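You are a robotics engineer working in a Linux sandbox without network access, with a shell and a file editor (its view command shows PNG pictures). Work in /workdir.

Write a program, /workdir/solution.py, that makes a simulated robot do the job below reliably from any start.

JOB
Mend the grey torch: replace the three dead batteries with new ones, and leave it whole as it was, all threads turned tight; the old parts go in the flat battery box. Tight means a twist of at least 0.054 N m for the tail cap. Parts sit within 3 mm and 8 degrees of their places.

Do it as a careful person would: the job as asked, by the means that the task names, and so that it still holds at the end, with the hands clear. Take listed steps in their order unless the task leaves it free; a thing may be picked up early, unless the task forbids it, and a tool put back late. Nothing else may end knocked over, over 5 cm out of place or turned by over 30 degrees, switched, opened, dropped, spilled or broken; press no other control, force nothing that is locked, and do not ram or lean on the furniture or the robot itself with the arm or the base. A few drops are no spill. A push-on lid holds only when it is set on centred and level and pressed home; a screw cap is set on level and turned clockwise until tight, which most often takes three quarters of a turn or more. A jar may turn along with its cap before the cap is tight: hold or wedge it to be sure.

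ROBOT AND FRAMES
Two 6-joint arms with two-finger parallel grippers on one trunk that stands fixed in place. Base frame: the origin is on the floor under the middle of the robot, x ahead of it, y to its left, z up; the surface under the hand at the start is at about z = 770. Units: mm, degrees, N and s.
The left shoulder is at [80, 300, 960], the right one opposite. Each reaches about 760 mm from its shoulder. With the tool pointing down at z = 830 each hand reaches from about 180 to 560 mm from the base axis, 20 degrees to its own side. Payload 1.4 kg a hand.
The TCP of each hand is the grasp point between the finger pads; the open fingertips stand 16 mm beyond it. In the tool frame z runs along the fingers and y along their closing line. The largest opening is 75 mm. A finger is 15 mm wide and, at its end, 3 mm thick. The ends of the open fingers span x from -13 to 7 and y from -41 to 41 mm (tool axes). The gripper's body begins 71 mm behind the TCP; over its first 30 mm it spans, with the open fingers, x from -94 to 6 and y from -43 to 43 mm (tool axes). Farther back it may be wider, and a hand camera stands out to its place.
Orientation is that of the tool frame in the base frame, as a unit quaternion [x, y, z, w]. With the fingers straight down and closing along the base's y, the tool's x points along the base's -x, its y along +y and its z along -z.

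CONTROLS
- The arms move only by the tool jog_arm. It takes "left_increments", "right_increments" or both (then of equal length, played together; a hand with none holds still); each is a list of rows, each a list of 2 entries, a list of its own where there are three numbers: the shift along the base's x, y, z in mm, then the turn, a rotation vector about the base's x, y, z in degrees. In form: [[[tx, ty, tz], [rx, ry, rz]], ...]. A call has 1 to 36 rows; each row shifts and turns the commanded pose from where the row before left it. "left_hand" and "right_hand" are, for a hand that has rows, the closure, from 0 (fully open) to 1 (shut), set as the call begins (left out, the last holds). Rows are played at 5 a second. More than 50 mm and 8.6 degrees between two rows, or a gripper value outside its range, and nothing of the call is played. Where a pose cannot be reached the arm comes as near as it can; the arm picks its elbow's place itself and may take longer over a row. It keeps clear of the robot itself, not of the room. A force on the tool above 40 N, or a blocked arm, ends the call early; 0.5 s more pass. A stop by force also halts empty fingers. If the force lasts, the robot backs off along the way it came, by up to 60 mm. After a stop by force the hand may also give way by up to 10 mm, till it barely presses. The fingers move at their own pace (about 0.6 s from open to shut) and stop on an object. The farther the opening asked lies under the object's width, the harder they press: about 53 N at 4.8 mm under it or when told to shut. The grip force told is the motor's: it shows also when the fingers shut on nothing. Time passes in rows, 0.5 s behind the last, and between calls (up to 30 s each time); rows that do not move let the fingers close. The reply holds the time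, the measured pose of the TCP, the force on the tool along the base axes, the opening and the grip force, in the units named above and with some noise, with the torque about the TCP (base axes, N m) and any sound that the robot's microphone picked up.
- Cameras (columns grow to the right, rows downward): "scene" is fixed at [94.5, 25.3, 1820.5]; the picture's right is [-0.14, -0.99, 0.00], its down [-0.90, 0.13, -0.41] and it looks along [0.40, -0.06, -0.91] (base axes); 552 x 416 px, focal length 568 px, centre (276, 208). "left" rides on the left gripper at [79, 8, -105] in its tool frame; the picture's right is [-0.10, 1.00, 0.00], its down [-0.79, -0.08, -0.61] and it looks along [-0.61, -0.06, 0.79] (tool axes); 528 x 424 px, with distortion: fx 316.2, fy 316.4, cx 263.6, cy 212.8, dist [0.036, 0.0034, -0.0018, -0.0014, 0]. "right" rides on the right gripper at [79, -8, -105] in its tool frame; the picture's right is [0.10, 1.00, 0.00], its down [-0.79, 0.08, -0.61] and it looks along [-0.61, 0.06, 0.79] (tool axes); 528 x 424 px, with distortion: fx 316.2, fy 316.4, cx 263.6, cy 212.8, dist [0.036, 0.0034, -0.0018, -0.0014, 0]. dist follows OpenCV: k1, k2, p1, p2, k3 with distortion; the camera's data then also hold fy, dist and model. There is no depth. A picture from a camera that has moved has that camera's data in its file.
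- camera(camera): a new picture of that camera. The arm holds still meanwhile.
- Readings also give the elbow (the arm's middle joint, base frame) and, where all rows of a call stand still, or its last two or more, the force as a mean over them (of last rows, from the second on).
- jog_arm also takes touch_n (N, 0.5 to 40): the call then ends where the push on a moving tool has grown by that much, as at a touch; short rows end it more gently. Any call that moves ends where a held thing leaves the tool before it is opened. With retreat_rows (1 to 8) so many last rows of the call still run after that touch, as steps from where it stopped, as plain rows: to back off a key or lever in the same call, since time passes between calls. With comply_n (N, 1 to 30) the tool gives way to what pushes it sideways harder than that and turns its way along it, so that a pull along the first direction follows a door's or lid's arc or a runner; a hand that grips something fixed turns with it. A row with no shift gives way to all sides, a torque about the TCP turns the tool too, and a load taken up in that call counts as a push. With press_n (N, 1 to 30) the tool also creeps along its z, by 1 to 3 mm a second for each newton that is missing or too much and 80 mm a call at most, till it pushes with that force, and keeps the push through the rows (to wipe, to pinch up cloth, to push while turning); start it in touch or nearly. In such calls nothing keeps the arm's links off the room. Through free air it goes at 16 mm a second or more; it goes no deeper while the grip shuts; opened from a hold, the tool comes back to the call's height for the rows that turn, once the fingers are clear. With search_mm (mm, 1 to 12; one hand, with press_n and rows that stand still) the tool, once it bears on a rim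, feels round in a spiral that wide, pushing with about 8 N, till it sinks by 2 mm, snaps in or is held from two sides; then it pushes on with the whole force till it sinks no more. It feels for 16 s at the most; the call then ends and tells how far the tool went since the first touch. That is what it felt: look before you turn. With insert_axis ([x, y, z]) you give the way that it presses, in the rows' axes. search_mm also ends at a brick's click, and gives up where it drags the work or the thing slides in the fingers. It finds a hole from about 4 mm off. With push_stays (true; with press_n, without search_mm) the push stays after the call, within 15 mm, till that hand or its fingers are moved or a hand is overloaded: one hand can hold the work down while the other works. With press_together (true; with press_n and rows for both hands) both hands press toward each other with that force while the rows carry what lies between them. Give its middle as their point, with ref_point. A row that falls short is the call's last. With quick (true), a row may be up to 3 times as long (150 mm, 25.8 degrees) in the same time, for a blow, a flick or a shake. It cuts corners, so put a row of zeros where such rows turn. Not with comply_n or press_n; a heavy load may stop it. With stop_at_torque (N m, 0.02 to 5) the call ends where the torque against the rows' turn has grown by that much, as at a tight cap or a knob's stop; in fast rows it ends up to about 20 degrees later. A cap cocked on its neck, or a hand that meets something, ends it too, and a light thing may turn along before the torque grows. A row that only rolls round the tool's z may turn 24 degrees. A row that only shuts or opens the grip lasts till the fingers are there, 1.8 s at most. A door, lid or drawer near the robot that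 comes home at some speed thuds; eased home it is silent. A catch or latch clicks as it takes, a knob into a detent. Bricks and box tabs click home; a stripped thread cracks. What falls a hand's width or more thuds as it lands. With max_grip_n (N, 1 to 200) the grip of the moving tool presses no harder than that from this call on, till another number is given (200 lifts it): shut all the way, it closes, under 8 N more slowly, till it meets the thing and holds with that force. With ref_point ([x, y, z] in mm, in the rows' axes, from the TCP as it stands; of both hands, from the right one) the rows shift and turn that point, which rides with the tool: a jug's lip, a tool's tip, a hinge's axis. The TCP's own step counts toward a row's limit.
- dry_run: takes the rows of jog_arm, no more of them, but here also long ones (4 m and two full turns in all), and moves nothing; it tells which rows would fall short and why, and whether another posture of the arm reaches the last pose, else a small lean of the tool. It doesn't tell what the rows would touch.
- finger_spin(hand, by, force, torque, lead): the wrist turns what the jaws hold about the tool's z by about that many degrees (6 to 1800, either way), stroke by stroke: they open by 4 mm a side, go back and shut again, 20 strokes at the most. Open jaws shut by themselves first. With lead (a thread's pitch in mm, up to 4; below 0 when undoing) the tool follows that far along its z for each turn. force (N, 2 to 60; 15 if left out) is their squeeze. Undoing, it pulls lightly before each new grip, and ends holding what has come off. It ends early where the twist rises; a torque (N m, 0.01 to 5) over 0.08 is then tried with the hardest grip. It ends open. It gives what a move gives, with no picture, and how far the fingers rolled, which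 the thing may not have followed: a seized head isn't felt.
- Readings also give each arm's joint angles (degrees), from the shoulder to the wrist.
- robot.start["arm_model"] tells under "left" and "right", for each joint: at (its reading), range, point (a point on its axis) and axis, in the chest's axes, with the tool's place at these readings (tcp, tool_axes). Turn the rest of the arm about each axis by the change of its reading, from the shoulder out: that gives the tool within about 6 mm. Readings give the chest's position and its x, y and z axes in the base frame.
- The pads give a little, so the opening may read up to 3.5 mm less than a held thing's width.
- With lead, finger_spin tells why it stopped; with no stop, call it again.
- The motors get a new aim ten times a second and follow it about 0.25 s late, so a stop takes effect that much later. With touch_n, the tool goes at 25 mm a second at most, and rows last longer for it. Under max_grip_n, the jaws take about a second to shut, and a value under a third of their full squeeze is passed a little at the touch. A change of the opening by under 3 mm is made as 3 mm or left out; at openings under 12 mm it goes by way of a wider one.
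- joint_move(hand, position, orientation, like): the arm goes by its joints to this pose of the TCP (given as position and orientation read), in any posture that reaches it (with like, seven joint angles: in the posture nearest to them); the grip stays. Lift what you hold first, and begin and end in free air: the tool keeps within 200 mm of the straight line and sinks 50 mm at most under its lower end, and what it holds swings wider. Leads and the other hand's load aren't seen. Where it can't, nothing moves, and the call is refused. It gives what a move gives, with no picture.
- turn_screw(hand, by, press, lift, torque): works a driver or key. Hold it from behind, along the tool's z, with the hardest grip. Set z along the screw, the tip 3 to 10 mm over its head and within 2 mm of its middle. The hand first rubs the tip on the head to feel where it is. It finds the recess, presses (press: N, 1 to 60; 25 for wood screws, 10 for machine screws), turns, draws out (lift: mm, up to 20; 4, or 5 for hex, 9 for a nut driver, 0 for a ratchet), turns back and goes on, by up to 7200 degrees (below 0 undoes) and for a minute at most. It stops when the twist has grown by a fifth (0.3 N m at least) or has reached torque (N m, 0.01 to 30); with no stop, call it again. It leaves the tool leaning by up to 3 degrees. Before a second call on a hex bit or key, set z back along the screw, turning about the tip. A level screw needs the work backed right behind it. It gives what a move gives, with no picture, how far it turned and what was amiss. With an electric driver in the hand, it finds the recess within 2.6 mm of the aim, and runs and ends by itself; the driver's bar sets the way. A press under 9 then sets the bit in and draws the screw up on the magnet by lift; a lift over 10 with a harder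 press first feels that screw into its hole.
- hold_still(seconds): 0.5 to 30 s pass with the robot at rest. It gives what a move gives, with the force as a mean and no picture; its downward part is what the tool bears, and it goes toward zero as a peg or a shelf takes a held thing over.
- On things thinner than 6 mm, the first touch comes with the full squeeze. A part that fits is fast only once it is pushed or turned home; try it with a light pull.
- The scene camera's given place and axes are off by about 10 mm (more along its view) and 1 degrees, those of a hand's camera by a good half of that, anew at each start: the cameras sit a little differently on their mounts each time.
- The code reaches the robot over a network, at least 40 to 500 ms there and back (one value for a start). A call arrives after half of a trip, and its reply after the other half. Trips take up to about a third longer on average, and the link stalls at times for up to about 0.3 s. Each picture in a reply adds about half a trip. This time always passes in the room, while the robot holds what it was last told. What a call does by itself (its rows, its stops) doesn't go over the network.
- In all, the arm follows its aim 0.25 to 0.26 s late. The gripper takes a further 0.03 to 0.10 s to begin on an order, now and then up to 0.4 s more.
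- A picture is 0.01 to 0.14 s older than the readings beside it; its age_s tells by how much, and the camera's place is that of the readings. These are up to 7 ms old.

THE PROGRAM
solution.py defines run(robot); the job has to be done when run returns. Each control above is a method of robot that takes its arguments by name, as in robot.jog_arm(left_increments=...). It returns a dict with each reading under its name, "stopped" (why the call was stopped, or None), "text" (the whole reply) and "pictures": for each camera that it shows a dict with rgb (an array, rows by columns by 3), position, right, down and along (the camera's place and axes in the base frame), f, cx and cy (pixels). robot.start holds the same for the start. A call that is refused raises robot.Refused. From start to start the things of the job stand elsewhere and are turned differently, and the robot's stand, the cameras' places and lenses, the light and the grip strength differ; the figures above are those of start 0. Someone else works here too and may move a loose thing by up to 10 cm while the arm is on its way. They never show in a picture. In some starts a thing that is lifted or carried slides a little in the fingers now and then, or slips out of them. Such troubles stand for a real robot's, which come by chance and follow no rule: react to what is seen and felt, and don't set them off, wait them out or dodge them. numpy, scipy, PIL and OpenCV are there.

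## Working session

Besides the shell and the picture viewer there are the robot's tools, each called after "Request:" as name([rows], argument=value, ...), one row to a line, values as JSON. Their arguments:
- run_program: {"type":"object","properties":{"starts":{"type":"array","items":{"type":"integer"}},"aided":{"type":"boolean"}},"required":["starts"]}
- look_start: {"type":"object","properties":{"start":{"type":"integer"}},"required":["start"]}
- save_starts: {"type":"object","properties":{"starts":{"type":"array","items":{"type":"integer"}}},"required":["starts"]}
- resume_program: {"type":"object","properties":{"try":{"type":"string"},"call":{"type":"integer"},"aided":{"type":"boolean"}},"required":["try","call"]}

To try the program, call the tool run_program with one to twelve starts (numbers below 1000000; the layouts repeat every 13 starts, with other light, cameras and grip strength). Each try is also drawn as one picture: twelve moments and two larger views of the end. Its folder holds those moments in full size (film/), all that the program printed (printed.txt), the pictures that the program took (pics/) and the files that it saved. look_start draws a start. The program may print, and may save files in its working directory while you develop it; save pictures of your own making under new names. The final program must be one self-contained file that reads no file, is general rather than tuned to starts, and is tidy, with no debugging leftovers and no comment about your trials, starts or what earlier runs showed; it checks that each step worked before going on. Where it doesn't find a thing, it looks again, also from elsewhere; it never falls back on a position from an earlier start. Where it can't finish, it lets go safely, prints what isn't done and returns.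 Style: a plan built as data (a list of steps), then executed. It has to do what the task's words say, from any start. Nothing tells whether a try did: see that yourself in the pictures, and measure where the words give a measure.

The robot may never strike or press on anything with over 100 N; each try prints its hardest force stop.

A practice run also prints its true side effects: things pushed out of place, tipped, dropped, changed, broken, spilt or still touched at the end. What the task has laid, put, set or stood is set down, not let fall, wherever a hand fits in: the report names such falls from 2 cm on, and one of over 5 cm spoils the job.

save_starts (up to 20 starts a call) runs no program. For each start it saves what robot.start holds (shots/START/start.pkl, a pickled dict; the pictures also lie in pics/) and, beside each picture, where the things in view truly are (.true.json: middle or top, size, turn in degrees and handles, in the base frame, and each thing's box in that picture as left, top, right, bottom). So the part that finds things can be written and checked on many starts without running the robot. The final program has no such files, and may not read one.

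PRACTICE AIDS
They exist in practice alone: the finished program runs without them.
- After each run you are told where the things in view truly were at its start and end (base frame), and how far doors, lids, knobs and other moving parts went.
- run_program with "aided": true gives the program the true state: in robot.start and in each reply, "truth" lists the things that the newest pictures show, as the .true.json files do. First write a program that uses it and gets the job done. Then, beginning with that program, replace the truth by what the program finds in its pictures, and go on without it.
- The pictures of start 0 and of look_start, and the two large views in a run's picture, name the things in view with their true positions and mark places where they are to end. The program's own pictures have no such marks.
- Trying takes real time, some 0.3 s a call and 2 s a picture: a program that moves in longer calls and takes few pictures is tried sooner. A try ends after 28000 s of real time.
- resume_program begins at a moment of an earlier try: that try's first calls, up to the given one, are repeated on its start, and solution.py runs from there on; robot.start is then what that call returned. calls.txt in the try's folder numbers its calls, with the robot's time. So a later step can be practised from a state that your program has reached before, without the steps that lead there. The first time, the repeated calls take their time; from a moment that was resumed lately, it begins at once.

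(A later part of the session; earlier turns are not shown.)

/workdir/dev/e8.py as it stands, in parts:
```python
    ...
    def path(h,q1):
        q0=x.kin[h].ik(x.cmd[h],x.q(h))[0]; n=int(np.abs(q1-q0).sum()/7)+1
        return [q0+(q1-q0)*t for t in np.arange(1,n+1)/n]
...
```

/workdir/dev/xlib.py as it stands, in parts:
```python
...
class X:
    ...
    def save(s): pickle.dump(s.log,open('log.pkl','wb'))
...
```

```bash
cd /workdir && cat src/64_handling*
```

```text
    # -- finding things

    def look_at(self, arm, target, way, distance):
        """A picture of a place, taken as nearly along a given way as may be."""
        def eye(across, along, roll, far):
            gaze = np.stack([across, along, -np.ones_like(roll)], -1)
            return back(frame(target, gaze, heading(roll)), far) @ inv(GAZE)

        def lay_out(*values):
            tool = eye(*values)
            height = carry(tool, TIP * EZ)[:, 2] - self.room.top
            return (angle((tool @ GAZE)[:, :3, 2], way) / 8 + np.abs(values[3] - distance) / 50
                    + shortfall(height, distance - 170, distance - 165)), [{arm: tool}]

        goal = eye(*self.choose([(-1, 1.5), (-1.2, 1.2), (-150, 150), (distance, distance + 90)],
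                                lay_out, None, None, "look"))
        self.make_way(arm.other, goal, back(goal, -80))
        self.travel(arm, goal)
        return arm.look()

    def scan(self, arm, target, distance=310):
        """Pictures of a part of the table from three sides."""
        if arm.load is None and arm.width < 70:
            arm.jaws(75)
        target = np.r_[target[:2], self.room.top]
        outward = azimuth(target - arm.pivots[0])
        return [self.look_at(arm, target, heading(outward + side, -68), distance)
                for side in (-85, 0, 85)]

    def fit_resting(self, thing, guess, views, spread=4.0):
        upright = abs(guess[2, 2]) > 0.7
        about = frame(guess[:3, 3], EZ, guess[:3, 0 if upright else 2])
        turns = [0.3, 0.3, 0] if upright else [0, 1, spread]
        return fit_shape(thing.shape, guess, [spread, spread, 1.5] + turns, views, about)

    def spot(self, thing, views):
        """Search pictures for a resting thing, and note its place if it is there."""
        allowed = (MAP[..., 0] > self.room.edge) & self.room.before_card(MAP)
        for each in self.things:
            if each is not thing and each.holder is None:
                allowed &= norm((MAP - each.at[:3, 3])[..., :2]) > 9
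        shape, top, guesses = thing.shape, self.room.top, []
        length = shape.high - shape.low
        if shape in (TORCH_SHAPE, CAP_SHAPE):
            guesses = [(back(where, shape.high), match) for where, match
                       in sightings(views, power_symbol, (9, 9), top + length, allowed, 3)]
        for where, match in sightings(views, thing.likeness, (length, 2 * shape.radius),
                                      top + shape.radius, allowed, 2):
            guesses += [(back(frame(where[:3, 3], way * where[:3, 0], EZ),
                              (shape.low + shape.high) / 2), match) for way in (1, -1)]
        fits = [self.fit_resting(thing, guess, views) for guess, match in guesses if match > 0.2]
        print("  spot", thing.name, [round(float(m), 2) for _, m in guesses], [(w[:3, 3].round(), round(float(s), 2)) for w, s in fits])  #D
        axis = EZ
        if thing.at is not None:               # it has most likely not gone far, nor turned round
            axis = thing.at[:3, 2]
            fits = [(where, strength - norm((where - thing.at)[:2, 3]) / 3000)
                    for where, strength in fits]
        where, strength = max(fits, key=lambda fit: fit[1] + 0.1 * fit[0][:3, 2] @ axis,
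                              default=(None, 0))
        found = strength > (CELL_FOUND if shape in (DEAD_SHAPE, FRESH_SHAPE) else FOUND)
        if found:
            thing.seen_at(where)
        return found

    def find(self, thing):
        """Look for a resting thing where it was last, and then all over the table."""
        places = [] if thing.at is None else [thing.at[:2, 3]]
        for place in places + [(380, 200), (400, 20), (400, -160), (400, 370)]:
            arm = max(self.arms, key=lambda arm: arm.sign * place[1] + 200 * (arm.load is None))
            try:
                views = self.scan(arm, place)
            except Trouble:
                views = self.scan(arm.other, place)
            if self.spot(thing, views):
                thing.doubt = 360
                return
        raise Lost(thing)

    def fit_held(self, thing, guess, views):
        """A thing slides and swivels between the fingers. One picture tells its distance
        poorly, so the likeliest place on the ray is taken."""
        def fit(slide, swivel):
            start = pivot @ spin(swivel * EY) @ inv(pivot) @ back(guess, slide)
            where, strength = fit_shape(thing.shape, start, np.r_[shifts, turns], views, pivot)
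            ray = unit(where[:3, 3] - views[0].camera[:3, 3])
            way, miss = np.array([ray, (where - start)[:3, 3]]) @ tool[:3, :3] / shifts
            return moved(where, -ray * (way @ miss) / (way @ way)), strength

        def best(slides, swivels, key=lambda each: each[1]):
            return max(itertools.starmap(fit, grid(slides, swivels)), key=key)

        def evidence(each):                    # seen end on, the torch shows few but strong edges
            return each[1] * len(Outline(thing.shape, each[0], views[0], 1).points)

        lengthwise, tool = np.abs(thing.grip[:3, 2]), thing.holder.at
        own, pivot = views[0].side == thing.holder.side, back(tool, -8)
        shifts = np.hypot([2, 1, 1.5] if own else 2.5, 3.5 * lengthwise * (1 - EY))
        turns = [1, 3, 1] * (1 - lengthwise)
        near = best([0], [0, 10, 20] if own and thing.grasp is BY_BARREL else [0])
        if near[1] < 0.45 and thing.grasp in (BY_WAIST, FOR_TURNING):
            far = best(range(-12, 13, 6), range(-20, 21, 10))
            return far if far[1] > max(near[1] + 0.1, 0.38) else near
        if near[1] < 0.45 and own and thing.grasp is BY_TAIL:
            far = best([-4, 0, 4], range(-60, 61, 8), evidence)
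            return far if evidence(far) > max(1.5 * evidence(near), 26) else near
        return near

    def measure(self, thing, view, needed=True):
        """Correct a thing's pose from a picture in which it should be about where expected.
        Returns how strongly it shows there."""
        if thing.holder is None:
            fit, guess, least = self.fit_resting, thing.at, FOUND * 0.8
        else:
            fit, guess, least = self.fit_held, thing.holder.at @ thing.squared(), FOUND / 2
        own = thing.holder is not None and thing.holder.side == view.side
        by_ends = thing.holder is not None and thing.grasp is BY_ENDS
        turned, doubt, shift = 0, 0, np.zeros(3)
        if thing.shape.fins:
            doubt = np.hypot(thing.doubt, 1.5 if by_ends and not own else 5)
            turned, doubt, shift = fit_turn(thing.shape, guess, doubt, view,
                                            own and by_ends and thing.rolled)
        where, strength = moved(guess, shift) @ twirl(turned), 1
        if not (own and by_ends):              # that grasp leaves nothing else in doubt
            where, strength = fit(thing, where, [view])
        print("  measure", TAP.n, view.side[0], thing.name, gap(where, thing.at).round(1), round(float(strength), 2), *([f"turn {turned:.0f}+-{doubt:.0f} err", TAP.phase(where)] if doubt else []))  #D
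        if strength > least:
            thing.seen_at(where)
            thing.doubt = doubt
            if thing.holder is not None:
                thing.grip = thing.sighted if own else thing.grip @ twirl(turned)
        elif needed:
            raise Lost(thing)
        return strength * (strength > least)

    def measure_both(self, *points):
        """Find how a point of the left hand's load stands to one of the right hand's load.
        Each camera counts for little along its own line of sight. Returns the last picture."""
        def places():
            return np.array([carry(arm.load.at, point) for arm, point in zip(self.arms, points)])

        spans, weights = [np.subtract(*places())], [np.eye(3) / 3 ** 2]
        for view in self.left.look(), self.right.look():
            strength = min([self.measure(arm.load, view, needed=False) for arm in self.arms])
            if strength:
                rays, blur = unit(places() - view.camera[:3, 3]), max(0.6, 0.2 / strength ** 2)
                spans.append(np.subtract(*places()))
                weights.append(inv(blur ** 2 * np.eye(3) + 3 ** 2 * rays.T @ rays))
        span = inv(sum(weights)) @ sum(map(np.dot, weights, spans))
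        work = self.right.load
        print("  both", *[(s @ work.at[:3, :3]).round(1) for s in spans + [span]])  #D
        work.seen_at(moved(work.at, np.subtract(*places()) - span))
        return view

    # -- taking and leaving things

    def close_in(self, arm, thing, goal, within, distances=(55, 30, 0)):
        """Bring the open fingers around a thing by sight; goal() is the pose for that.
        Returns the last picture."""
        self.travel(arm, back(goal(), distances[0]))
        self.measure(thing, arm.look())
        for here, there in zip(distances, distances[1:]):
            arm.settle(back(goal(), here), 6 if there else 4)
            arm.go(back(goal(), there), 3, pace=10)
            view = arm.look()
            self.measure(thing, view)
        arm.settle(goal(), within)
        return view

    def grip(self, arm, thing, grasp):
        if abs(arm.jaws(0, grasp.force) - grasp.width) > 3:
            print("  grip", arm.width)  #D
            arm.jaws(grasp.opening)
            arm.back_off(40)
            raise Trouble(f"the {arm.side} hand got no proper hold of the {thing.name}")
        print("  grip", TAP.n, thing.name, arm.width)  #D
        thing.grasp = grasp

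    def choose_grip(self, arm, thing, grasp, cost):
        """The swivel and share with which to lift a thing; cost(where, tool) rates the grips."""
        def lay_out(swivel, share):
            tool = aim(thing.at, grasp.grip(share), swivel)
            return (cost(thing.at, tool) + angle((tool + tool @ GAZE)[:, :3, 2], -EZ) / 40
                    + tips_above(table, tool, grasp.opening),
                    [{arm: each} for each in (tool, back(tool, 55), raised(tool, 40))])

        table = min(self.room.top, thing.at[2, 3] - thing.shape.radius)
        return self.choose([(-180, 180), (0, 1)], lay_out, grasp.opening, [thing],
                           f"pick up the {thing.name}")

    def pick(self, arm, thing, grasp, cost=no_cost):
        """Lift a resting thing."""
        def goal():
            return aim(thing.at, grasp.grip(share), swivel)

        swivel, share = self.choose_grip(arm, thing, grasp, cost)
        self.make_way(arm.other, goal(), back(goal(), 70))
        arm.jaws(grasp.opening)
        self.close_in(arm, thing, goal, grasp.within)
        if norm((goal() - arm.at)[:3, 3]) > 6:
            raise Trouble(f"the {arm.side} hand does not get to the {thing.name}")
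        self.grip(arm, thing, grasp)
        if grasp is BY_MIDDLE and arm.width < grasp.width - 0.25:   # only the very tips have it
            arm.jaws(grasp.width + 6)
            thing.place = raised(thing.place, -1.5)
            arm.settle(goal(), grasp.within)
            self.grip(arm, thing, grasp)
        thing.pass_to(arm)
        arm.go(raised(arm.at, 40), pace=6)

    def put_down(self, arm, cost=no_cost):
        """Set an arm's load, if any, on bare table. cost(where) tells which spots are best."""
        def lay_out(x, y, rise, bearing, swivel, share):
            where = placed(x, y, height, bearing, 90 * upright)
            tool = aim(raised(where, np.maximum(rise, 0)), thing.grip, swivel)
            later = aim(where, next_grasp.grip(share), swivel * upright)
            return (cost(where) + self.crowding(thing, where) + 5 * np.abs(tool[:, 2, 1])
                    + tips_above(self.room.top - 2, tool, arm.width + 12) + np.maximum(rise, 0),
                    [{arm: each} for each in (tool, back(tool, 55), raised(tool, 40))]
                    + [{thing.taker: later}, {thing.taker: back(later, 55)}])

        thing = arm.load
        if thing is None:
            return
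        upright = thing.usual in UPRIGHT and bool(thing.grip[2, 2] < -0.55)
        next_grasp = FOR_RIGHTING if thing.usual is BY_CAP and not upright else thing.usual
        height = self.room.top + (-thing.shape.low if upright else thing.shape.radius)
        x, y, rise, bearing, swivel, _ = self.choose(
            [(self.room.edge, 520), (-220, 420), (-20, 10), (-180, 180),
             (-180, 180) if upright else (-12, 12), (0, 1)],
            lay_out, thing.usual.opening, [thing], f"set down the {thing.name}")
        where = placed(x, y, height + max(rise, 0), bearing, 90 * upright)
        self.set_down(arm, aim(where, thing.grip, swivel))

    def crowding(self, thing, where):
        """A cost for leaving a thing near others, far out, or where it may roll off the table."""
        balls = place_balls(where, thing.shape.balls)
        gaps = [(self.room.leeway(balls[..., :3]) - balls[..., 3]).min(-1)]
        gaps += [ball_gap(balls, place_balls(each.at, each.shape.balls)) - 8
                 for each in self.things if each is not thing and each.holder is None]
        x = where[:, 0, 3]
        remote = np.maximum(self.room.edge + 110 - x, 0) + np.maximum(x - 470, 0)
        return shortfall(np.min(gaps, 0), 8, 40) + remote / 60 + np.abs(where[:, 1, 2])

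    def set_down(self, arm, goal):
        """Lower the load to the tool pose goal. The fingers first fence it in till it is still."""
        thing = arm.load
        self.make_way(arm.other, goal, back(goal, 70))
        self.travel(arm, raised(goal, 35))
        where = goal @ thing.grip
        self.check_grip(arm)
        goal = where @ inv(thing.grip)
        arm.go(raised(goal, 5), 1.5, pace=8)
        arm.settle(raised(goal, 0.5), 0.8, tries=5)
        thing.pass_to(None)
        width = arm.width
        arm.jaws(width + 5)
        arm.play([], 6)
        arm.jaws(min(width + 16, 75))
        arm.back_off(50)
        self.measure(thing, arm.look())

    def check_grip(self, arm):
        """Look how the load lies in the fingers."""
        self.measure(arm.load, arm.look(), needed=False)

    def meet(self, thing, poses, what, cost=no_cost, slope=(-70, 70), tilts=(0,)):
        """Take a held thing to where the other hand can work on it, also after some tilts.

        poses(where, swivel, share) lists the poses that this hand has to take if the thing is
        at where. swivel and share are free to choose; the best ones are returned."""
        def holding(x, y, z, bearing, elevation, swivel, tilt=0):
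            return aim(placed(x, y, z, bearing, elevation + tilt), thing.grip, swivel)

        def lay_out(*values):
            tools = [holding(*values[:6], tilt) for tilt in tilts]
            moments = [{arm: tool, arm.other: other} for tool in tools
                       for other in poses(tool @ thing.grip, *values[6:])]
            (tool, other), where = moments[0].values(), tools[0] @ thing.grip
            moments += [{arm: each[arm], arm.other: back(each[arm.other], 55)}
                        for each in (moments[0], moments[len(moments) // len(tilts) - 1])]
            backhanded = 6 * np.maximum(arm.other.sign * other[:, 1, 2], 0)
            return (self.room.peril(where[:, :3, 3]) + backhanded + cost(where, other),
                    moments + [{arm: back(tool, 45)}])

        arm = thing.holder
        ranges = [(max(self.room.edge, 220), 440), (-120, 140), (850, 1000), (-180, 180), slope,
                  (-100, 100), (-180, 180), (0, 1)]
        try:
            values = self.choose(ranges, lay_out, 45, [each.load for each in self.arms], what)
        except OutOfReach:
            if thing.grasp is thing.usual:     # it has shifted in the fingers, and is taken afresh
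                self.put_down(arm)
            raise
        tool = holding(*values[:6])
        self.make_way(arm.other, tool)
        self.travel(arm, tool)
        arm.settle(tool, 2)
        self.check_grip(arm)
        return values[6:]

    def hand_over(self, thing, grasp, cost=no_cost):
        def poses(where, swivel, share):
            return [aim(where, grasp.grip(share), swivel)]

        def cramped(where, tool):
            room = finger_gap((tool, grasp.width, grasp.opening),
                              (where @ inv(thing.grip), giver.width, giver.width + 20))
            return cost(where, tool) + np.maximum(3 - room, 0) ** 2 / 2

        giver, taker = thing.holder, thing.holder.other
        choice = self.meet(thing, poses, f"hand over the {thing.name}", cramped)
        taker.jaws(grasp.opening)
        self.close_in(taker, thing, lambda: poses(thing.at, *choice)[0], grasp.within)
        self.grip(taker, thing, grasp)
        thing.pass_to(taker)
        self.let_go(giver)

    def let_go(self, arm):
        """Leave a thing to the other hand."""
        self.relax()
        arm.jaws(min(arm.width + 20, 75))
        arm.back_off(45)

    def bring_near(self, thing, arm):
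        """Lift a thing in whatever way it allows, and set it down where it is easy to take.
        Tells whether there was such a way."""
        def cost(where, tool):
            return 9 * (1 + (inv(tool) @ where)[:, 2, 2]) * (usual in UPRIGHT)

        shape, usual = thing.shape, thing.usual
        anyhow = Grasp((shape.low + shape.high) / 2, TIP - shape.radius / 2, [(-180, 180)],
                       usual.opening - min(self.squeeze, 7), usual.width, usual.force)
        for helper in arm, arm.other:
            with suppress(OutOfReach):
                self.choose_grip(helper, thing, anyhow, cost)
                self.put_down(helper)
                self.pick(helper, thing, anyhow, cost)
                self.put_down(helper)
                return True
        return False

    def hold(self, arm, thing, grasp, cost=no_cost):
        """See to it that an arm has a thing in a certain grasp."""
        if arm.load is thing and thing.grasp is grasp:
            return
        self.put_down(arm)
        if thing.holder is not None:
            return self.hand_over(thing, grasp, cost)
        try:
            self.pick(arm, thing, grasp, cost)
        except OutOfReach:
            balls = place_balls(thing.at, thing.shape.balls)
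            beside = [each for each in self.things if each is not thing and each.holder is None
                      and ball_gap(balls, place_balls(each.at, each.shape.balls)) < 10]
            any(self.bring_near(each, arm) for each in [thing] + beside)
            raise

    def recover(self, trouble):
        """Part the hands, and look for what has slipped from them or is not where it was."""
        for arm in self.arms:
            arm.anchor()
        if self.room is None:
            return
        self.squeeze += 4 * isinstance(trouble, OutOfReach)
        if isinstance(trouble, Lost) and trouble.thing in self.things and not trouble.thing.holder:
            self.missing.add(trouble.thing)
        self.left.held_width = self.right.held_width = 0
        self.relax()
        for arm in self.arms:
            if arm.load is not None and arm.width < 4:
                self.missing.add(arm.load)
                arm.load.pass_to(None)
        for arm in sorted(self.arms, key=lambda arm: arm.load is not None):
            if arm.load is None:
                arm.jaws(min(arm.width + 6, 75))
            if self.clearance({arm: arm.true_q[None], arm.other: arm.other.true_q}) < 12:
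                if arm.load is not None and arm.other.load is None:
                    arm.go(raised(arm.at, 40), pace=8)
                else:
                    arm.back_off(45)
        for arm in self.arms:
            if arm.load is not None and arm.width < arm.load.grasp.width - 5:
                self.put_down(arm)
            arm.held_width = arm.width
        for thing in list(self.missing):
            self.find(thing)
            self.missing.remove(thing)
```

```bash
cd /workdir && cat src/55_things* src/62_motion*
```

```text
# ---------------------------------------------------------------- the things of the job

class Thing:
    """A loose part. Its z axis points to the torch's tail, or to a cell's plus end.

    likeness tells how to spot it. It is always set down so that the arm taker can lift it
    again with the grasp usual."""

    def __init__(self, name, shape, likeness, taker, usual):
        self.name, self.shape, self.likeness = name, shape, likeness
        self.taker, self.usual = taker, usual
        self.place = None                  # its pose, while it rests
        self.holder = self.grasp = None    # the arm that holds it, and how
        self.grip = None                   # its pose in that arm's tool,
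        self.sighted = None                # and the same as the other hand last saw it
        self.doubt = 360                   # how far it may be turned about its axis unseen
        self.rolled = False                # whether it has ever been left free to roll
        self.spills = False                # whether its z axis must never point down

    @property
    def at(self):
        return self.place if self.holder is None else self.holder.at @ self.sighted

    def seen_at(self, where):
        self.place = where
        if self.holder is not None:
            self.sighted = inv(self.holder.at) @ where

    def squared(self):
        """Its grip, centred and squared as the fingers make it."""
        axis = self.grip[:3, 2]
        axis = axis * (EY if abs(axis[1]) > 0.7 else 1 - EY)
        return frame(self.grip[:3, 3] * (1 - EY), axis, self.grip[:3, 0])

    def pass_to(self, arm):
        """Note that an arm, or none, holds it from now on."""
        self.place = self.at
        if self.holder is not None:
            self.holder.load = None
        self.holder = arm
        if arm is not None:
            arm.load, arm.held_width, self.grip = self, arm.width, inv(arm.at) @ self.place
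            self.grip = self.sighted = self.squared()
        self.doubt, self.rolled = np.hypot(self.doubt, 12 if arm else 60), self.rolled or not arm


class Grasp:
    """A way to hold a round thing, at any turn about its axis.

    The point of the axis at the height along lies depth beyond the TCP. At a pitch of 0 the
    axis points along the tool's x, and at 90 to the wrist; pitches holds the ranges allowed."""

    def __init__(self, along, depth, pitches, opening, width, force, within=0.8):
        self.along, self.depth, self.pitches = along, depth, np.array(pitches, float)
        self.opening, self.width, self.force, self.within = opening, width, force, within

    def pitch(self, share):
        index, rest = np.divmod(np.minimum(share, 0.999) * len(self.pitches), 1)
        low, high = self.pitches[np.int_(index)].T
        return low + rest * (high - low)

    def grip(self, share):
        """The thing's pose in the tool; share (0 to 1) picks one of the pitches."""
        return back(frame([-0.4, 0, self.depth], heading(0, -self.pitch(share)), EY), self.along)


class EndGrasp(Grasp):
    """A grasp with a finger on each end."""

    def grip(self, share):
        return frame([-1.5, 0, self.depth], heading(self.pitch(share)), EZ)


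class EitherWay(Grasp):
    """A grasp for a thing whose ends are alike: along counts toward the camera's side."""

    def grip(self, share):
        return back(super().grip(share), -2 * self.along * (self.pitch(share) > 90))


def twirl(degrees):
    return spin(np.multiply.outer(degrees, EZ))


def placed(x, y, z, bearing, elevation):
    """A round thing's pose, given by its place and the heading of its axis."""
    place = np.stack(np.broadcast_arrays(x, y, z), -1)
    return frame(place, heading(bearing, elevation), heading(bearing + 90))


def aim(where, grip, swivel):
    """The tool's pose for a grip on a round thing. The swivel about the thing's axis is
    counted from where the fingers point down or, at an upright thing, ahead."""
    around = frame(where[..., :3, 3], where[..., :3, 2],
                   np.where(np.abs(where[..., 2:3, 2]) > 0.95, EX, -EZ))
    return around @ twirl(swivel - azimuth(grip[..., 2, :3] + 0.2 * grip[..., 0, :3])) @ inv(grip)


def facing(grip):
    """The same grip on a round thing, but with its x axis toward the wrist."""
    return frame(grip[..., :3, 3], grip[..., :3, 2], -EZ)


def raised(a, height):
    return pose(np.multiply.outer(height, EZ)) @ a


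END_OVER_END = spin(180 * EX)
BY_TAIL = Grasp(43, 0, [(40, 95)], 56, 27.5, 45, within=1)
BY_BARREL = Grasp(10, 7, [(-8, -8)], 50, 27.5, 50, within=1)
BY_CAP = Grasp(3.5, TIP, [(90, 90)], 46, 27.5, 30)
FOR_RIGHTING = Grasp(0, 9, [(42, 50), (130, 138)], 46, 27.5, 30)
BY_ENDS = EndGrasp(0, 7, [(90, 90), (-90, -90)], 72, 52.8, 45)
BY_WAIST = Grasp(6, 6.5, [(180, 180)], 42, 20.5, 45, within=1)
FOR_TURNING = EitherWay(6, 6.5, [(0, 0), (180, 180)], 42, 20.5, 45, within=1)
BY_TOP = Grasp(8, 13.5, [(25, 37), (143, 155)], 28, 9.4, 30)
BY_MIDDLE = Grasp(-7, 13.6, [(0, 0), (180, 180)], 24, 9, 50)
BY_NEAR_END = EitherWay(12, 13.5, [(20, 30), (200, 210)], 24, 9.4, 30)
BY_FAR_END = EitherWay(-12, 13.5, [(12, 26), (192, 206)], 24, 9.4, 30)
FROM_SLOT = Grasp(0, 15, [(0, 0), (180, 180)], 15, 8.95, 200)
UPRIGHT = (BY_TAIL, BY_CAP)                # the grasps for things that stand


    # -- keeping clear

    def clearance(self, postures, width=None, touched=None):
        """The room left around arms in the given postures, many at once. With touched, a list
        of things that are worked on, the fingers may meet those, the table and each other."""
        balls = [arm.balls(q, arm.width if width is None or arm.load else width, arm.load)
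                 for arm, q in postures.items()]
        resting = [place_balls(thing.at, thing.shape.balls) for thing in self.things
                   if thing.holder is None and thing not in (touched or [])]
        gaps, recoil = [], 10 * (touched is not None and len(balls) == 2)
        for (body, tips), q in zip(balls, postures.values()):
            for part in (body, tips) if np.ndim(q) > 1 else ():
                gaps.append((self.room.distance(part[..., :3]) - part[..., 3]).min(-1))
                gaps += [ball_gap(part, np.vstack(resting)) - recoil] if resting else []
                if part is body or touched is None:
                    gaps.append((part[..., 2] - part[..., 3]).min(-1) - self.room.top)
        if len(balls) == 2:
            pairs = list(itertools.product(*balls))
            gaps += [ball_gap(*pair) for pair in (pairs if touched is None else pairs[:3])]
            gaps.append(ball_gap(*(body[..., :7, :] for body, _ in balls)) - FOREARMS_APART)
        return np.min(gaps, 0)

    def choose(self, ranges, lay_out, width, touched, what):
        """The values within ranges that suit best.

        lay_out(*values) gives, for many values at once, a cost and a list of moments, each
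        a dict of tool poses by arm. All moments have to be in reach and clear."""
        def rate(values):
            cost, moments = lay_out(*values.T)
            moments = [{arm: arm.inverse(tool) for arm, tool in each.items()} for each in moments]
            margin = np.min([np.minimum(arm.margin(q), WRIST_SWING - np.abs(q[:, 4] - 90))
                             for each in moments for arm, q in each.items()], 0)
            way = sum(norm(q - arm.q) for arm, q in moments[0].items())
            cost = cost + shortfall(margin, 3, 14) + way / 300
            total = np.full(len(values), np.inf)
            for batch in np.array_split(np.argsort(cost), len(values) // 100):
                if cost[batch[0]] < np.sort(total)[9]:
                    room = np.min([self.clearance({arm: q[batch] for arm, q in each.items()},
                                                  width, touched) for each in moments], 0)
                    total[batch] = cost[batch] + shortfall(room + self.squeeze, 1, 16)
            return total

        (low, high), random = np.array(ranges, float).T, self.random
        values = random.uniform(low, high, (min(200 * 3 ** len(ranges), 12000), len(ranges)))
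        for scatter in (0.08, 0.05, 0.025, 0.012, 0):
            total = rate(values)
            best = values[np.argsort(total)[:10]]
            nearby = best + scatter * (high - low) * random.normal(size=(40,) + best.shape)
            values = np.clip(np.vstack([best, *nearby]), low, high)
        print("  choose", what, best[0], round(total.min(), 2))  #D
        globals()["WHY"] = lambda v=best[0]: explain(self, lay_out, v, width, touched)  #D
        if total.min() >= UNFIT:
            WHY()  #D
            raise OutOfReach(f"there is no room or reach to {what}")
        return best[0]

    def travel(self, arm, goal):
        """Go to a pose through free air, by way of other postures where need be."""
        def route(*stops):
            stops = [start, *stops, end]
            return np.array([q for a, b in zip(stops, stops[1:]) for q in [a] + arm.swing(b, a)])

        def mouth_up(path):
            tools = arm.forward(path)
            axes = (tools @ arm.load.grip)[:, :3, 2]
            lifts = np.maximum(angle(axes, EZ) - 86, 0)[:, None] * unit(np.cross(axes, EZ))
            return arm.inverse(pose(tools[:, :3, 3], turn(lifts) @ tools[:, :3, :3]))

        def keeps(values, ample, way):
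            """Whether values are ample, or grow along the way from either end."""
            needed = np.minimum(values[0] + way, values[-1] + way[-1] - way)
            return (values + 2 > np.minimum(needed, ample)).all()

        def is_free(path, ample):
            path = np.linspace(path[:-1], path[1:], 3, axis=1).reshape(-1, 6)
            room = self.clearance({arm: path, arm.other: arm.other.true_q})
            way = np.r_[0, np.cumsum(norm(np.diff(path, axis=0)))]
            return (keeps(room, ample, 0.7 * way) and keeps(arm.margin(path), 3, 0.05 * way)
                    and np.diff(way).max() < 15)

        start, end, random = arm.true_q, arm.solve(goal), self.random
        escapes = [[arm.inverse(moved(back(tool, away), [0, arm.sign * aside, rise]))
                    for away, aside, rise in grid([0, 40], [0, 50], [0, 40, 90])]
                   for tool in (arm.at, goal)]
        paths = [route()] + [route(*stops) for stops in itertools.product(*escapes)]
        for scatter in np.linspace(8, 30, 500):
            middle = random.normal(random.dirichlet([1, 1, 1]) @ [start, end, HOME], scatter)
            paths.append(route(random.choice(escapes[0]), middle, random.choice(escapes[1])))
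        for hanging in random.normal(HOME[:5], [20, 10, 10, 10, 10], (100, 5)):
            paths.append(route(random.choice(escapes[0]), np.r_[hanging, start[5]],
                               np.r_[hanging, end[5]], random.choice(escapes[1])))
        paths.sort(key=len)
        spills = arm.load is not None and arm.load.spills
        free = (path for ample in (22, 6) for path in (map(mouth_up, paths) if spills else paths)
                if is_free(path, ample))
        path = next(free, None)
        if path is None:
            print("    way", start.round(), end.round(), self.clearance({arm: route(), arm.other: arm.other.true_q}).round())  #D
            raise Trouble(f"the {arm.side} hand finds no free way")
        arm.follow(path[1:], 3)

    def make_way(self, arm, *goals):
        """Take an arm out of the way of the other one, which is to take the given poses."""
        def gaps(q):
            mine = np.concatenate(arm.balls(q, arm.width, arm.load), -2)
            return np.array([ball_gap(balls, busy.reshape(-1, 4)) for balls in mine])

        busy = np.hstack(arm.other.balls(arm.other.inverse(np.array(goals)), 50, arm.other.load))
        if gaps(arm.true_q[None]) > 45:
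            return
        if arm.load is None:
            return self.travel(arm, arm.forward(HOME if gaps(HOME[None]) > 35 else OUTWARD))

        def aside(x, y, z, yaw):
            return pose(np.stack([x, y, z], -1), turn(np.multiply.outer(yaw, EZ)) @ arm.at[:3, :3])

        def lay_out(*values):
            tool = aside(*values)
            return (shortfall(gaps(arm.inverse(tool)), 45, 60) + self.room.peril(tool[:, :3, 3])
                    + norm(tool[:, :3, 3] - arm.at[:3, 3]) / 200), [{arm: tool}]

        self.travel(arm, aside(*self.choose([(200, 480), (-350, 350), (850, 980), (-60, 60)],
                                            lay_out, None, None, "make way")))

    def tilt_together(self, about, degrees):
        """Turn both hands as one, so that the z axis of the pose about rises, and back again.
        Toward the end the left hand draws away along that axis, to make up for its lag."""
        left, right = self.arms
        middle, start, beside = pose(about[:3, 3]), right.at, left.at
        for share, away in (0.15, 0), (0.45, 0), (0.75, 0), (1, 0), (0.7, 0), (0.35, 2), (0, 9):
            relative = inv(start) @ moved(beside, away * about[:3, 2])
            tilt = spin(share * degrees * unit(np.cross(about[:3, 2], EZ)))
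            goal = middle @ tilt @ inv(middle) @ start
            path = right.line([goal], 4)
            left.play(left.leading(left.solve(right.forward(path) @ relative)), 2,
                      right.leading(path))
            print("  tilt", TAP.n, gap(inv(right.at) @ left.at, relative))  #D
            right.bias = right.bias + 0.7 * (path[-1] - right.true_q)      # its load drags it down
            left.settle(right.at @ relative, 2.5)

    def press(self, force, point, rows=3):
        """Have the left hand push on what the right one holds, and that one push back."""
        left, right = (np.linspace(arm.command, arm.q + arm.bias
                                   + arm.strain(arm.true_q, arm.sign * force, point), rows + 1)[1:]
                       for arm in self.arms)
        self.left.play(left, 2, right)

    def relax(self):
        self.press(np.zeros(3), np.zeros(3), 1)
```

```bash
cd /workdir && cat runs/053_start102/printed.txt; ls runs/053_start102/pics | grep png | sort -n | tail -60 | tr '\n' ' '; tail -5 runs/053_start102/calls.txt; cat > dev/rng.py <<'EOF'
import sys, glob, os
from PIL import Image, ImageDraw
run, lo, hi, cols = sys.argv[1], int(sys.argv[2]), int(sys.argv[3]), int(sys.argv[4])
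num = lambda f: int(os.path.basename(f).split('_')[0])
fs = sorted([f for f in glob.glob(f'/workdir/runs/{run}/pics/*.png') if lo <= num(f) <= hi], key=num)
w, h = 1584//cols, int(1584//cols*424/528)
im = Image.new('RGB', (w*cols, h*((len(fs)+cols-1)//cols)))
for i, f in enumerate(fs):
    p = Image.open(f).convert('RGB').resize((w, h)); ImageDraw.Draw(p).text((4, 4), os.path.basename(f), fill=(255,255,0))
    im.paste(p, (i%cols*w, i//cols*h))
im.save('/workdir/v/a.png')
EOF
python3 dev/rng.py 053_start102 860 1040 5
```

```text
put the carrier back: the carrier does not go into the torch
put the carrier back: the left hand does not get to the carrier
put the carrier back: the left hand does not get to the carrier
put the carrier back: the left hand does not get to the carrier
put the carrier back: the left hand does not get to the carrier
put the carrier back: the left hand does not get to the carrier
put the carrier back: the left hand does not get to the carrier
put the carrier back: the left hand does not get to the carrier
put the carrier back: the left hand does not get to the carrier
Not done: put the carrier back; screw the tail cap tight; free the right hand; find the flat battery box; box dead cell 1; box dead cell 2; box dead cell 3; stand the torch up in its place; take the hands clear
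717_left.png 727_left.png 730_left.png 733_left.png 737_left.png 743_left.png 756_left.png 757_right.png 761_left.png 765_left.png 768_left.png 778_left.png 782_right.png 784_left.png 789_left.png 792_left.png 793_right.png 820_right.png 839_right.png 845_right.png 848_left.png 852_left.png 856_left.png 869_right.png 872_right.png 875_right.png 880_left.png 884_right.png 886_left.png 893_left.png 894_left.png 895_right.png 934_left.png 948_left.png 955_left.png 959_left.png 970_left.png 988_left.png 993_left.png 1003_left.png 1023_right.png 1035_right.png 1039_left.png 1042_left.png 1053_left.png 1072_left.png 1077_left.png 1088_left.png 1108_left.png 1113_left.png 1125_left.png 1144_left.png 1148_left.png 1160_left.png 1180_left.png 1183_left.png 1193_left.png 1212_left.png 1217_left.png 1227_left.png 1172 2056.0 s jog_arm
1173 2060.8 s jog_arm
1174 2062.4 s jog_arm
1175 2064.1 s jog_arm
1176 2065.4 s jog_arm
```

View /workdir/v/a.png

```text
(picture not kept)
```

```bash
cd /workdir && cat runs/053_start102/pics/970_left.json; echo; cat src/20_arm.py
```

```text
{"position": [227.6, 98.3, 899.5], "right": [0.0878, 0.9927, 0.0832], "down": [0.8287, -0.1192, 0.5468], "along": [0.5527, 0.0209, -0.8332], "f": 316.2, "cx": 263.6, "cy": 212.8, "fy": 316.4, "dist": [0.036, 0.0034, -0.0018, -0.0014, 0], "model": "radial", "age_s": 0.045}
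# ---------------------------------------------------------------- the arms

JOINTS = [0, 1, 3, 4, 5, 6]                                # the third entry is no real joint
BAND = np.array([0.22, 0.2, 0.32, 0.42, 0.52, 0.5])        # lead that overcomes friction,
DRAG = np.array([0, 0.085, 0.09, 0.45, 0.3, 0])            # and more of it per N m of weight
WRIST = np.array([0, 0, 0, 1, 1, 1])
SUBSETS = grid(*[(0, 1)] * 6)[1:]
BACKLASH = np.array([0.165, 0.05, 0.02, 0.02, 0.06, 0.05])
FLEX = np.array([0, 0.043, 0.033, 0.29, 0.89, 0])          # degrees per N m of weight
STIFFNESS = np.radians([80, 80, 80, 10, 10, 10])           # N m per degree
TIP = 16.0                                                 # from the TCP to the fingertips
WRIST_CENTRE = np.array([-44.0, 0, -166.2])                # in the tool frame
STILL = [[0.0, 0.0, 0.0], [0.0, 0.0, 0.0]]
# Balls (x, y, z, radius) in the tool frame that fill the hand, and one finger at no opening.
HAND_BALLS = np.vstack([grid([-76, -44, -12], [-26, 26], [-89], [23]),
                        grid([-88, 0], [-38, 0, 38], [-77], [10]),
                        [[-44, 0, -125, 38], [-44, 0, -166, 45], [86, 0, -114, 38],
                         [35, 0, -115, 22]]])
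FINGER_BALLS = np.array([[2, 1.5, 12.5, 3.5], [-5, 1.5, 12.5, 3.5], [2, 2.5, 3, 4],
                         [-12, 2.5, 3, 4], [1, 3.5, -8, 5], [-21, 3, -8, 5],
                         [-1, 5, -21, 7], [-31, 4, -21, 7], [-3, 9, -39, 11],
                         [-43, 7, -39, 10], [-6, 12, -58, 14], [-58, 9, -58, 12]])


def finger_balls(width):
    finger = FINGER_BALLS + [0, width / 2, 0, 0]
    return np.vstack([finger, finger * [1, -1, 1, 1]])


class Arm:
    """Kinematics, calibration and friction-aware motion of one arm."""

    def __init__(self, call, start, side):
        self.call, self.side, self.other = call, side, None
        self.sign = 1 if side == "left" else -1
        model, chest = start["arm_model"][side], np.array(start["chest position"])
        self.zero = np.array(model["at"])[JOINTS]
        self.limits = np.array(model["range"])[JOINTS].T
        self.pivots = np.array(model["point"])[JOINTS] + chest
        self.axes = unit(np.array(model["axis"])[JOINTS])
        self.twists = np.zeros((6, 4, 4))
        self.twists[:, :3, :3] = np.cross(np.eye(3), self.axes[:, None])
        self.twists[:, :3, 3] = np.cross(self.pivots, self.axes)
        self.tool = frame(model["tcp"] + chest, model["tool_axes"][2], model["tool_axes"][0])
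        self.base = np.eye(4)              # from the readings' frame to the true one
        self.offset = np.zeros(6)          # true joint angles less the read ones
        self.roughness = np.ones(6)        # the friction band's width, against the usual one
        self.bias = np.zeros(6)            # the middle of that band
        self.lash = np.zeros(6)            # the side on which the gears bear, -1 to 1
        self.q = np.array(start[side + "_joint angles"])[JOINTS]
        self.read(start)
        self.command = self.first_q = self.q
        self.read_mount = inv(self.forward(self.q)) @ camera_pose(start["pictures"][side])
        self.mount = self.read_mount
        self.ground = np.zeros(3, np.float32)      # the table top's tone in this camera
        self.load, self.held_width = None, 0       # the thing in the fingers, and their opening

    # -- kinematics

    def links(self, q):
        """How each link has moved from the model's pose; q may hold many postures."""
        change = np.radians(np.asarray(q) - self.zero)[..., None, None]
        links = (np.eye(4) + np.sin(change) * self.twists
                 + (1 - np.cos(change)) * (self.twists @ self.twists))
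        total = self.base
        for joint in range(6):
            total = links[..., joint, :, :] = total @ links[..., joint, :, :]
        return links

    def forward(self, q):
        return self.links(q)[..., 5, :, :] @ self.tool

    def skeleton(self, q):
        """The tool's pose, and each joint's pivot and axis."""
        links = self.links(q)
        pivots, axes = (np.einsum("...nij,nj->...ni", links[..., :3, :3], vectors)
                        for vectors in (self.pivots, self.axes))
        return links[..., 5, :, :] @ self.tool, pivots + links[..., :3, 3], axes

    def jacobian(self, q):
        tool, pivots, axes = self.skeleton(q)
        return tool, np.vstack([np.radians(np.cross(axes, tool[:3, 3] - pivots)).T, axes.T])

    def weight(self, q):
        """Rough torque of the arm's own weight on each joint."""
        tool, pivots, axes = self.skeleton(q)
        centres = np.vstack([(pivots[:-1] + pivots[1:]) / 2, carry(tool, [-44, 0, -100])])
        loads = -np.array([0, 15, 10, 4.4, 3.9, 6.9])[:, None] * EZ / 1000
        return np.array([np.cross(centres[j:] - pivots[j], loads[j:]).sum(0) @ axes[j]
                         for j in range(6)])

    def adjust(self, offset, seat):
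        """Take joint offsets and the base's misplacement. The readings are zeroed on the
        TCP in the first pose, so there the wrist's offsets only turn the tool."""
        self.offset, self.base = offset.copy(), np.eye(4)
        wrist = gap(self.forward(self.first_q), self.forward(self.first_q + offset * WRIST))
        foot = pose(self.pivots[0])
        self.base = moved(moved(foot, wrist[:3]), seat) @ inv(foot)

    def error(self, q, lash):
        return self.offset + FLEX * self.weight(q) - BACKLASH * lash

    @property
    def at(self):
        """The true pose of the tool."""
        return self.forward(self.true_q)

    @property
    def true_q(self):
        return self.q + self.error(self.q, self.lash)

    def rough_inverse(self, goal):
        """Closed form for a yaw joint, three pitch joints and two wrist axes that meet.
        Places in the arm's plane are complex numbers: height + i * radius."""
        tool, pivots, _ = self.skeleton(np.zeros(6))
        tool, goal = inv(self.base) @ tool, inv(self.base) @ goal
        pivots = np.vstack([carry(inv(self.base), pivots[:4]), carry(tool, WRIST_CENTRE)])
        shoulder, upper, fore, last = np.diff(pivots[:, 2] + 1j * pivots[:, 0])
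        x, y, z = np.moveaxis(carry(goal, WRIST_CENTRE) - pivots[0], -1, 0)
        yaw = np.arctan2(y, x)
        r = turn(np.degrees(-yaw)[..., None] * EZ) @ goal[..., :3, :3] @ tool[:3, :3].T
        pitch = np.arctan2(-self.sign * r[..., 0, 1], -self.sign * r[..., 2, 1])
        roll = np.arctan2(-self.sign * r[..., 1, 0], self.sign * r[..., 1, 2])
        span = z + 1j * np.hypot(x, y) - shoulder - last * np.exp(1j * pitch)
        bend = (abs(span) ** 2 - abs(upper) ** 2 - abs(fore) ** 2) / abs(2 * upper * fore)
        elbow = np.where(abs(bend) < 1, np.arccos(np.clip(bend, -1, 1)), 1 - bend)
        elbow = elbow - np.angle(fore / upper)
        lift = np.angle(span / (upper + fore * np.exp(1j * elbow)))
        return wrap(np.degrees(np.stack([-self.sign * yaw, lift, elbow, pitch - lift - elbow,
                                         np.arccos(np.clip(r[..., 1, 1], -1, 1)), roll], -1)))

    def inverse(self, goal):
        """The joint angles that give a pose, or each of many."""
        q = self.rough_inverse(goal)
        return q + np.clip(q - self.rough_inverse(self.forward(q)), -1, 1)

    def margin(self, q):
        """How far the nearest joint is from its end, or the elbow from being stretched."""
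        read = q - self.offset
        return np.minimum(np.minimum(read - self.limits[0], self.limits[1] - read).min(-1),
                          q[..., 2] - 25)

    def solve(self, goal):
        q = self.inverse(goal)
        if np.min(self.margin(q)) < -3:
            raise Trouble(f"the {self.side} hand cannot reach that far")
        return q

    def balls(self, q, width, load):
        """Balls that fill the arm and hand, and those of the fingers with their load."""
        tool, pivots, axes = self.skeleton(q)
        centres = np.linspace(pivots[..., 2, :], pivots[..., 3, :], 6, axis=-2)
        forearm = np.insert(centres, 3, 42, -1)
        motor = np.insert(pivots[..., 4:5, :] + 25 * self.sign * axes[..., 4:5, :], 3, 38, -1)
        tips = finger_balls(width)
        if load is not None:
            tips = np.vstack([tips, place_balls(load.grip, load.shape.balls)])
        return (np.concatenate([forearm, motor, place_balls(tool, HAND_BALLS)], -2),
                place_balls(tool, tips))

    # -- readings and motion

    def read(self, reply):
        """Take in a reply; the finer position reading sharpens the joint angles."""
        q = np.array(reply[self.side + "_joint angles"])[JOINTS]
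        tool, jacobian = self.jacobian(q)
        shift, miss = jacobian[:3], carry(self.base, reply[self.side + "_position"]) - tool[:3, 3]
        q = q + shift.T @ np.linalg.solve(shift @ shift.T + 4 * np.eye(3), miss)
        self.lash = np.clip(self.lash + (q - self.q) / np.maximum(BACKLASH, 0.1), -1, 1)
        self.q = q
        self.width = reply[self.side + "_grip_width"]
        self.force = np.array(reply[self.side + "_wrist_force"])
        self.moment = np.array(reply[self.side + "_moment"])

    def rows(self, commands):
        """The rows that lead through joint commands."""
        rows, last = [], self.forward(self.command)
        for command in commands:
            self.command = np.clip(command, self.limits[0] + 1, self.limits[1] - 1)
            tool = self.forward(self.command)
            step, last = gap(tool, last), tool
            parts = int(max(norm(step[:3]) / 45, norm(step[3:]) / 8.4)) + 1
            rows += [(step.reshape(2, 3) @ self.base[:3, :3] / parts).tolist()] * parts
        return rows

    def play(self, commands, rest=1, others=(), **options):
        """Run through joint commands; others are commands for the other arm meanwhile."""
        rows = {self: self.rows(commands)}
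        if len(others):
            rows[self.other] = self.other.rows(others)
        count = max(map(len, rows.values())) + rest
        for first in range(0, count, 36):
            for arm in rows:
                padded = rows[arm] + [STILL] * (count - len(rows[arm]))
                options[arm.side + "_increments"] = padded[first:first + 36]
            reply = self.call("jog_arm", **options)
            if reply["stopped"]:
                raise Trouble(reply["stopped"])
            if "out of reach" in reply["text"]:
                for arm in rows:
                    arm.anchor()
                break
        for arm in self, self.other:
            if arm.load is not None and arm.width < arm.held_width - 5:
                raise Trouble(f"the {arm.load.name} has slipped")

    def anchor(self):
        """Aim the arm at where it is: after a call that was cut short, its aim is not known."""
        self.command, tool = self.q, inv(self.base) @ self.forward(self.q)
        with suppress(Trouble):
            self.call("joint_move", hand=self.side, position=tool[:3, 3].tolist(),
                      orientation=Rotation.from_matrix(tool[:3, :3]).as_quat().tolist(),
                      like=np.insert(self.q, 2, 0).tolist())

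    def strain(self, q, force, point):
        """The lead of the joints' commands with which the tool exerts a force at a point."""
        tool, jacobian = self.jacobian(q)
        moment = np.cross(point - tool[:3, 3], force) / 1000
        return jacobian.T @ np.r_[np.degrees(force) / 1000, moment] / STIFFNESS

    def band(self, q):
        return self.roughness * (BAND + DRAG * np.abs(self.weight(q)))

    def leading(self, path):
        """Commands for a run through true joint angles: each joint is led by its friction."""
        commands, last, lean = [], self.true_q, np.zeros(6)
        for q in path:
            band = self.band(q)
            lean = np.clip(lean + 4 * (q - last) / band, -1, 1)
            self.bias = self.bias * np.exp(-norm(q - last) / 100)
            commands.append(q - self.error(q, self.lash) + self.bias + band * lean)
            last = q
        return commands

    def follow(self, path, rest=1):
        self.play(self.leading(path), rest)
        if len(path) and norm(gap(self.forward(path[-1]), self.at)) > 30:
            raise Trouble(f"the {self.side} hand fell short")

    def learn(self, before):
        """Correct the friction band from how the joints have come to rest in free air."""
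        lag, motion, band = self.command - self.q - self.bias, self.q - before, self.band(self.q)
        slid = np.abs(motion) > 0.12
        way = np.sign(np.where(slid, motion, lag))
        surprise = (lag - way * band) * np.where(slid, lag * way > 0, np.abs(lag) > band)
        self.bias = np.clip(self.bias + 0.45 * surprise, -1.5, 1.5)
        self.roughness = np.clip(self.roughness + 0.08 * way * surprise / band, 0.6, 1.6)

    def line(self, goals, pace=25.0):
        """True joint angles along the straight ways from pose to pose, pace mm apart."""
        tools = [self.at]
        for goal in goals:
            start, step = tools[-1], gap(goal, tools[-1])
            count = int(max(norm(step[:3]) / pace, norm(step[3:]) / min(7.5, pace))) + 1
            tools += [moved(start, step * share) for share in np.arange(1, count + 1) / count]
        return list(self.solve(np.array(tools[1:])))

    def swing(self, goal_q, start=None):
        """True joint angles along the straight way in joint space."""
        q = self.true_q if start is None else start
        count = int(norm((goal_q - q) * [1.3, 1.3, 1.3, 1, 1, 1]) / 7) + 1
        return list(np.linspace(q, goal_q, count + 1)[1:])

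    def settle(self, goal, within, tries=10):
        """Creep up on a pose. Joints land a little at random, so few are moved at a time."""
        slack, learnt = max(1.3, within), (self.bias, self.roughness)
        scale = np.repeat([1 / within, 1 / slack], 3)
        for count in range(tries):
            tool, jacobian = self.jacobian(self.true_q)
            miss, jacobian = gap(goal, tool) * scale, jacobian * scale[:, None]
            if norm(miss.reshape(2, 3)).max() < 1 + (count / 8) ** 2:
                return
            used = jacobian * SUBSETS[:, None]
            steps = np.linalg.solve(used.transpose(0, 2, 1) @ used + 0.02 / slack ** 2 * np.eye(6),
                                    (miss @ used)[..., None])[..., 0] * SUBSETS
            scatter = 0.1 ** 2 * (used ** 2).sum((1, 2))
            step = steps[(norm(miss - steps @ jacobian.T) ** 2 + scatter).argmin()]
            before = self.q
            self.play([self.q + self.bias + step + np.sign(step) * (self.band(self.q) - 0.08)])
            self.learn(before)
        print("  unsettled", TAP.n, gap(goal, self.at))  #D
        self.bias, self.roughness = learnt         # something other than friction holds the arm

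    def go(self, goal, within=None, pace=25.0):
        self.follow(self.line([goal], pace), rest=2)
        if within:
            self.settle(goal, within)

    def go_on(self, goal):
        """Carry on a move in about the same way, without a jerk: the joints keep their lead."""
        self.play([self.command + q - self.true_q for q in self.line([goal], 2)], 2)

    def back_off(self, distance):
        """Draw the hand straight back, as far as the joints allow."""
        path = self.inverse(back(self.at, np.linspace(0, distance, distance // 8 + 2)))
        self.follow(path[np.minimum.accumulate(self.margin(path)) > -3][1:], 2)

    def jaws(self, width, force=200):
        """Open the fingers to a width, or shut them with a force. Returns the opening."""
        self.play([], 2, max_grip_n=force, **{self.side + "_hand": 1 - width / 75})
        return self.width

    def look(self):
        picture = self.call("camera", camera=self.side)["pictures"][self.side]
        return View(picture, self)
```

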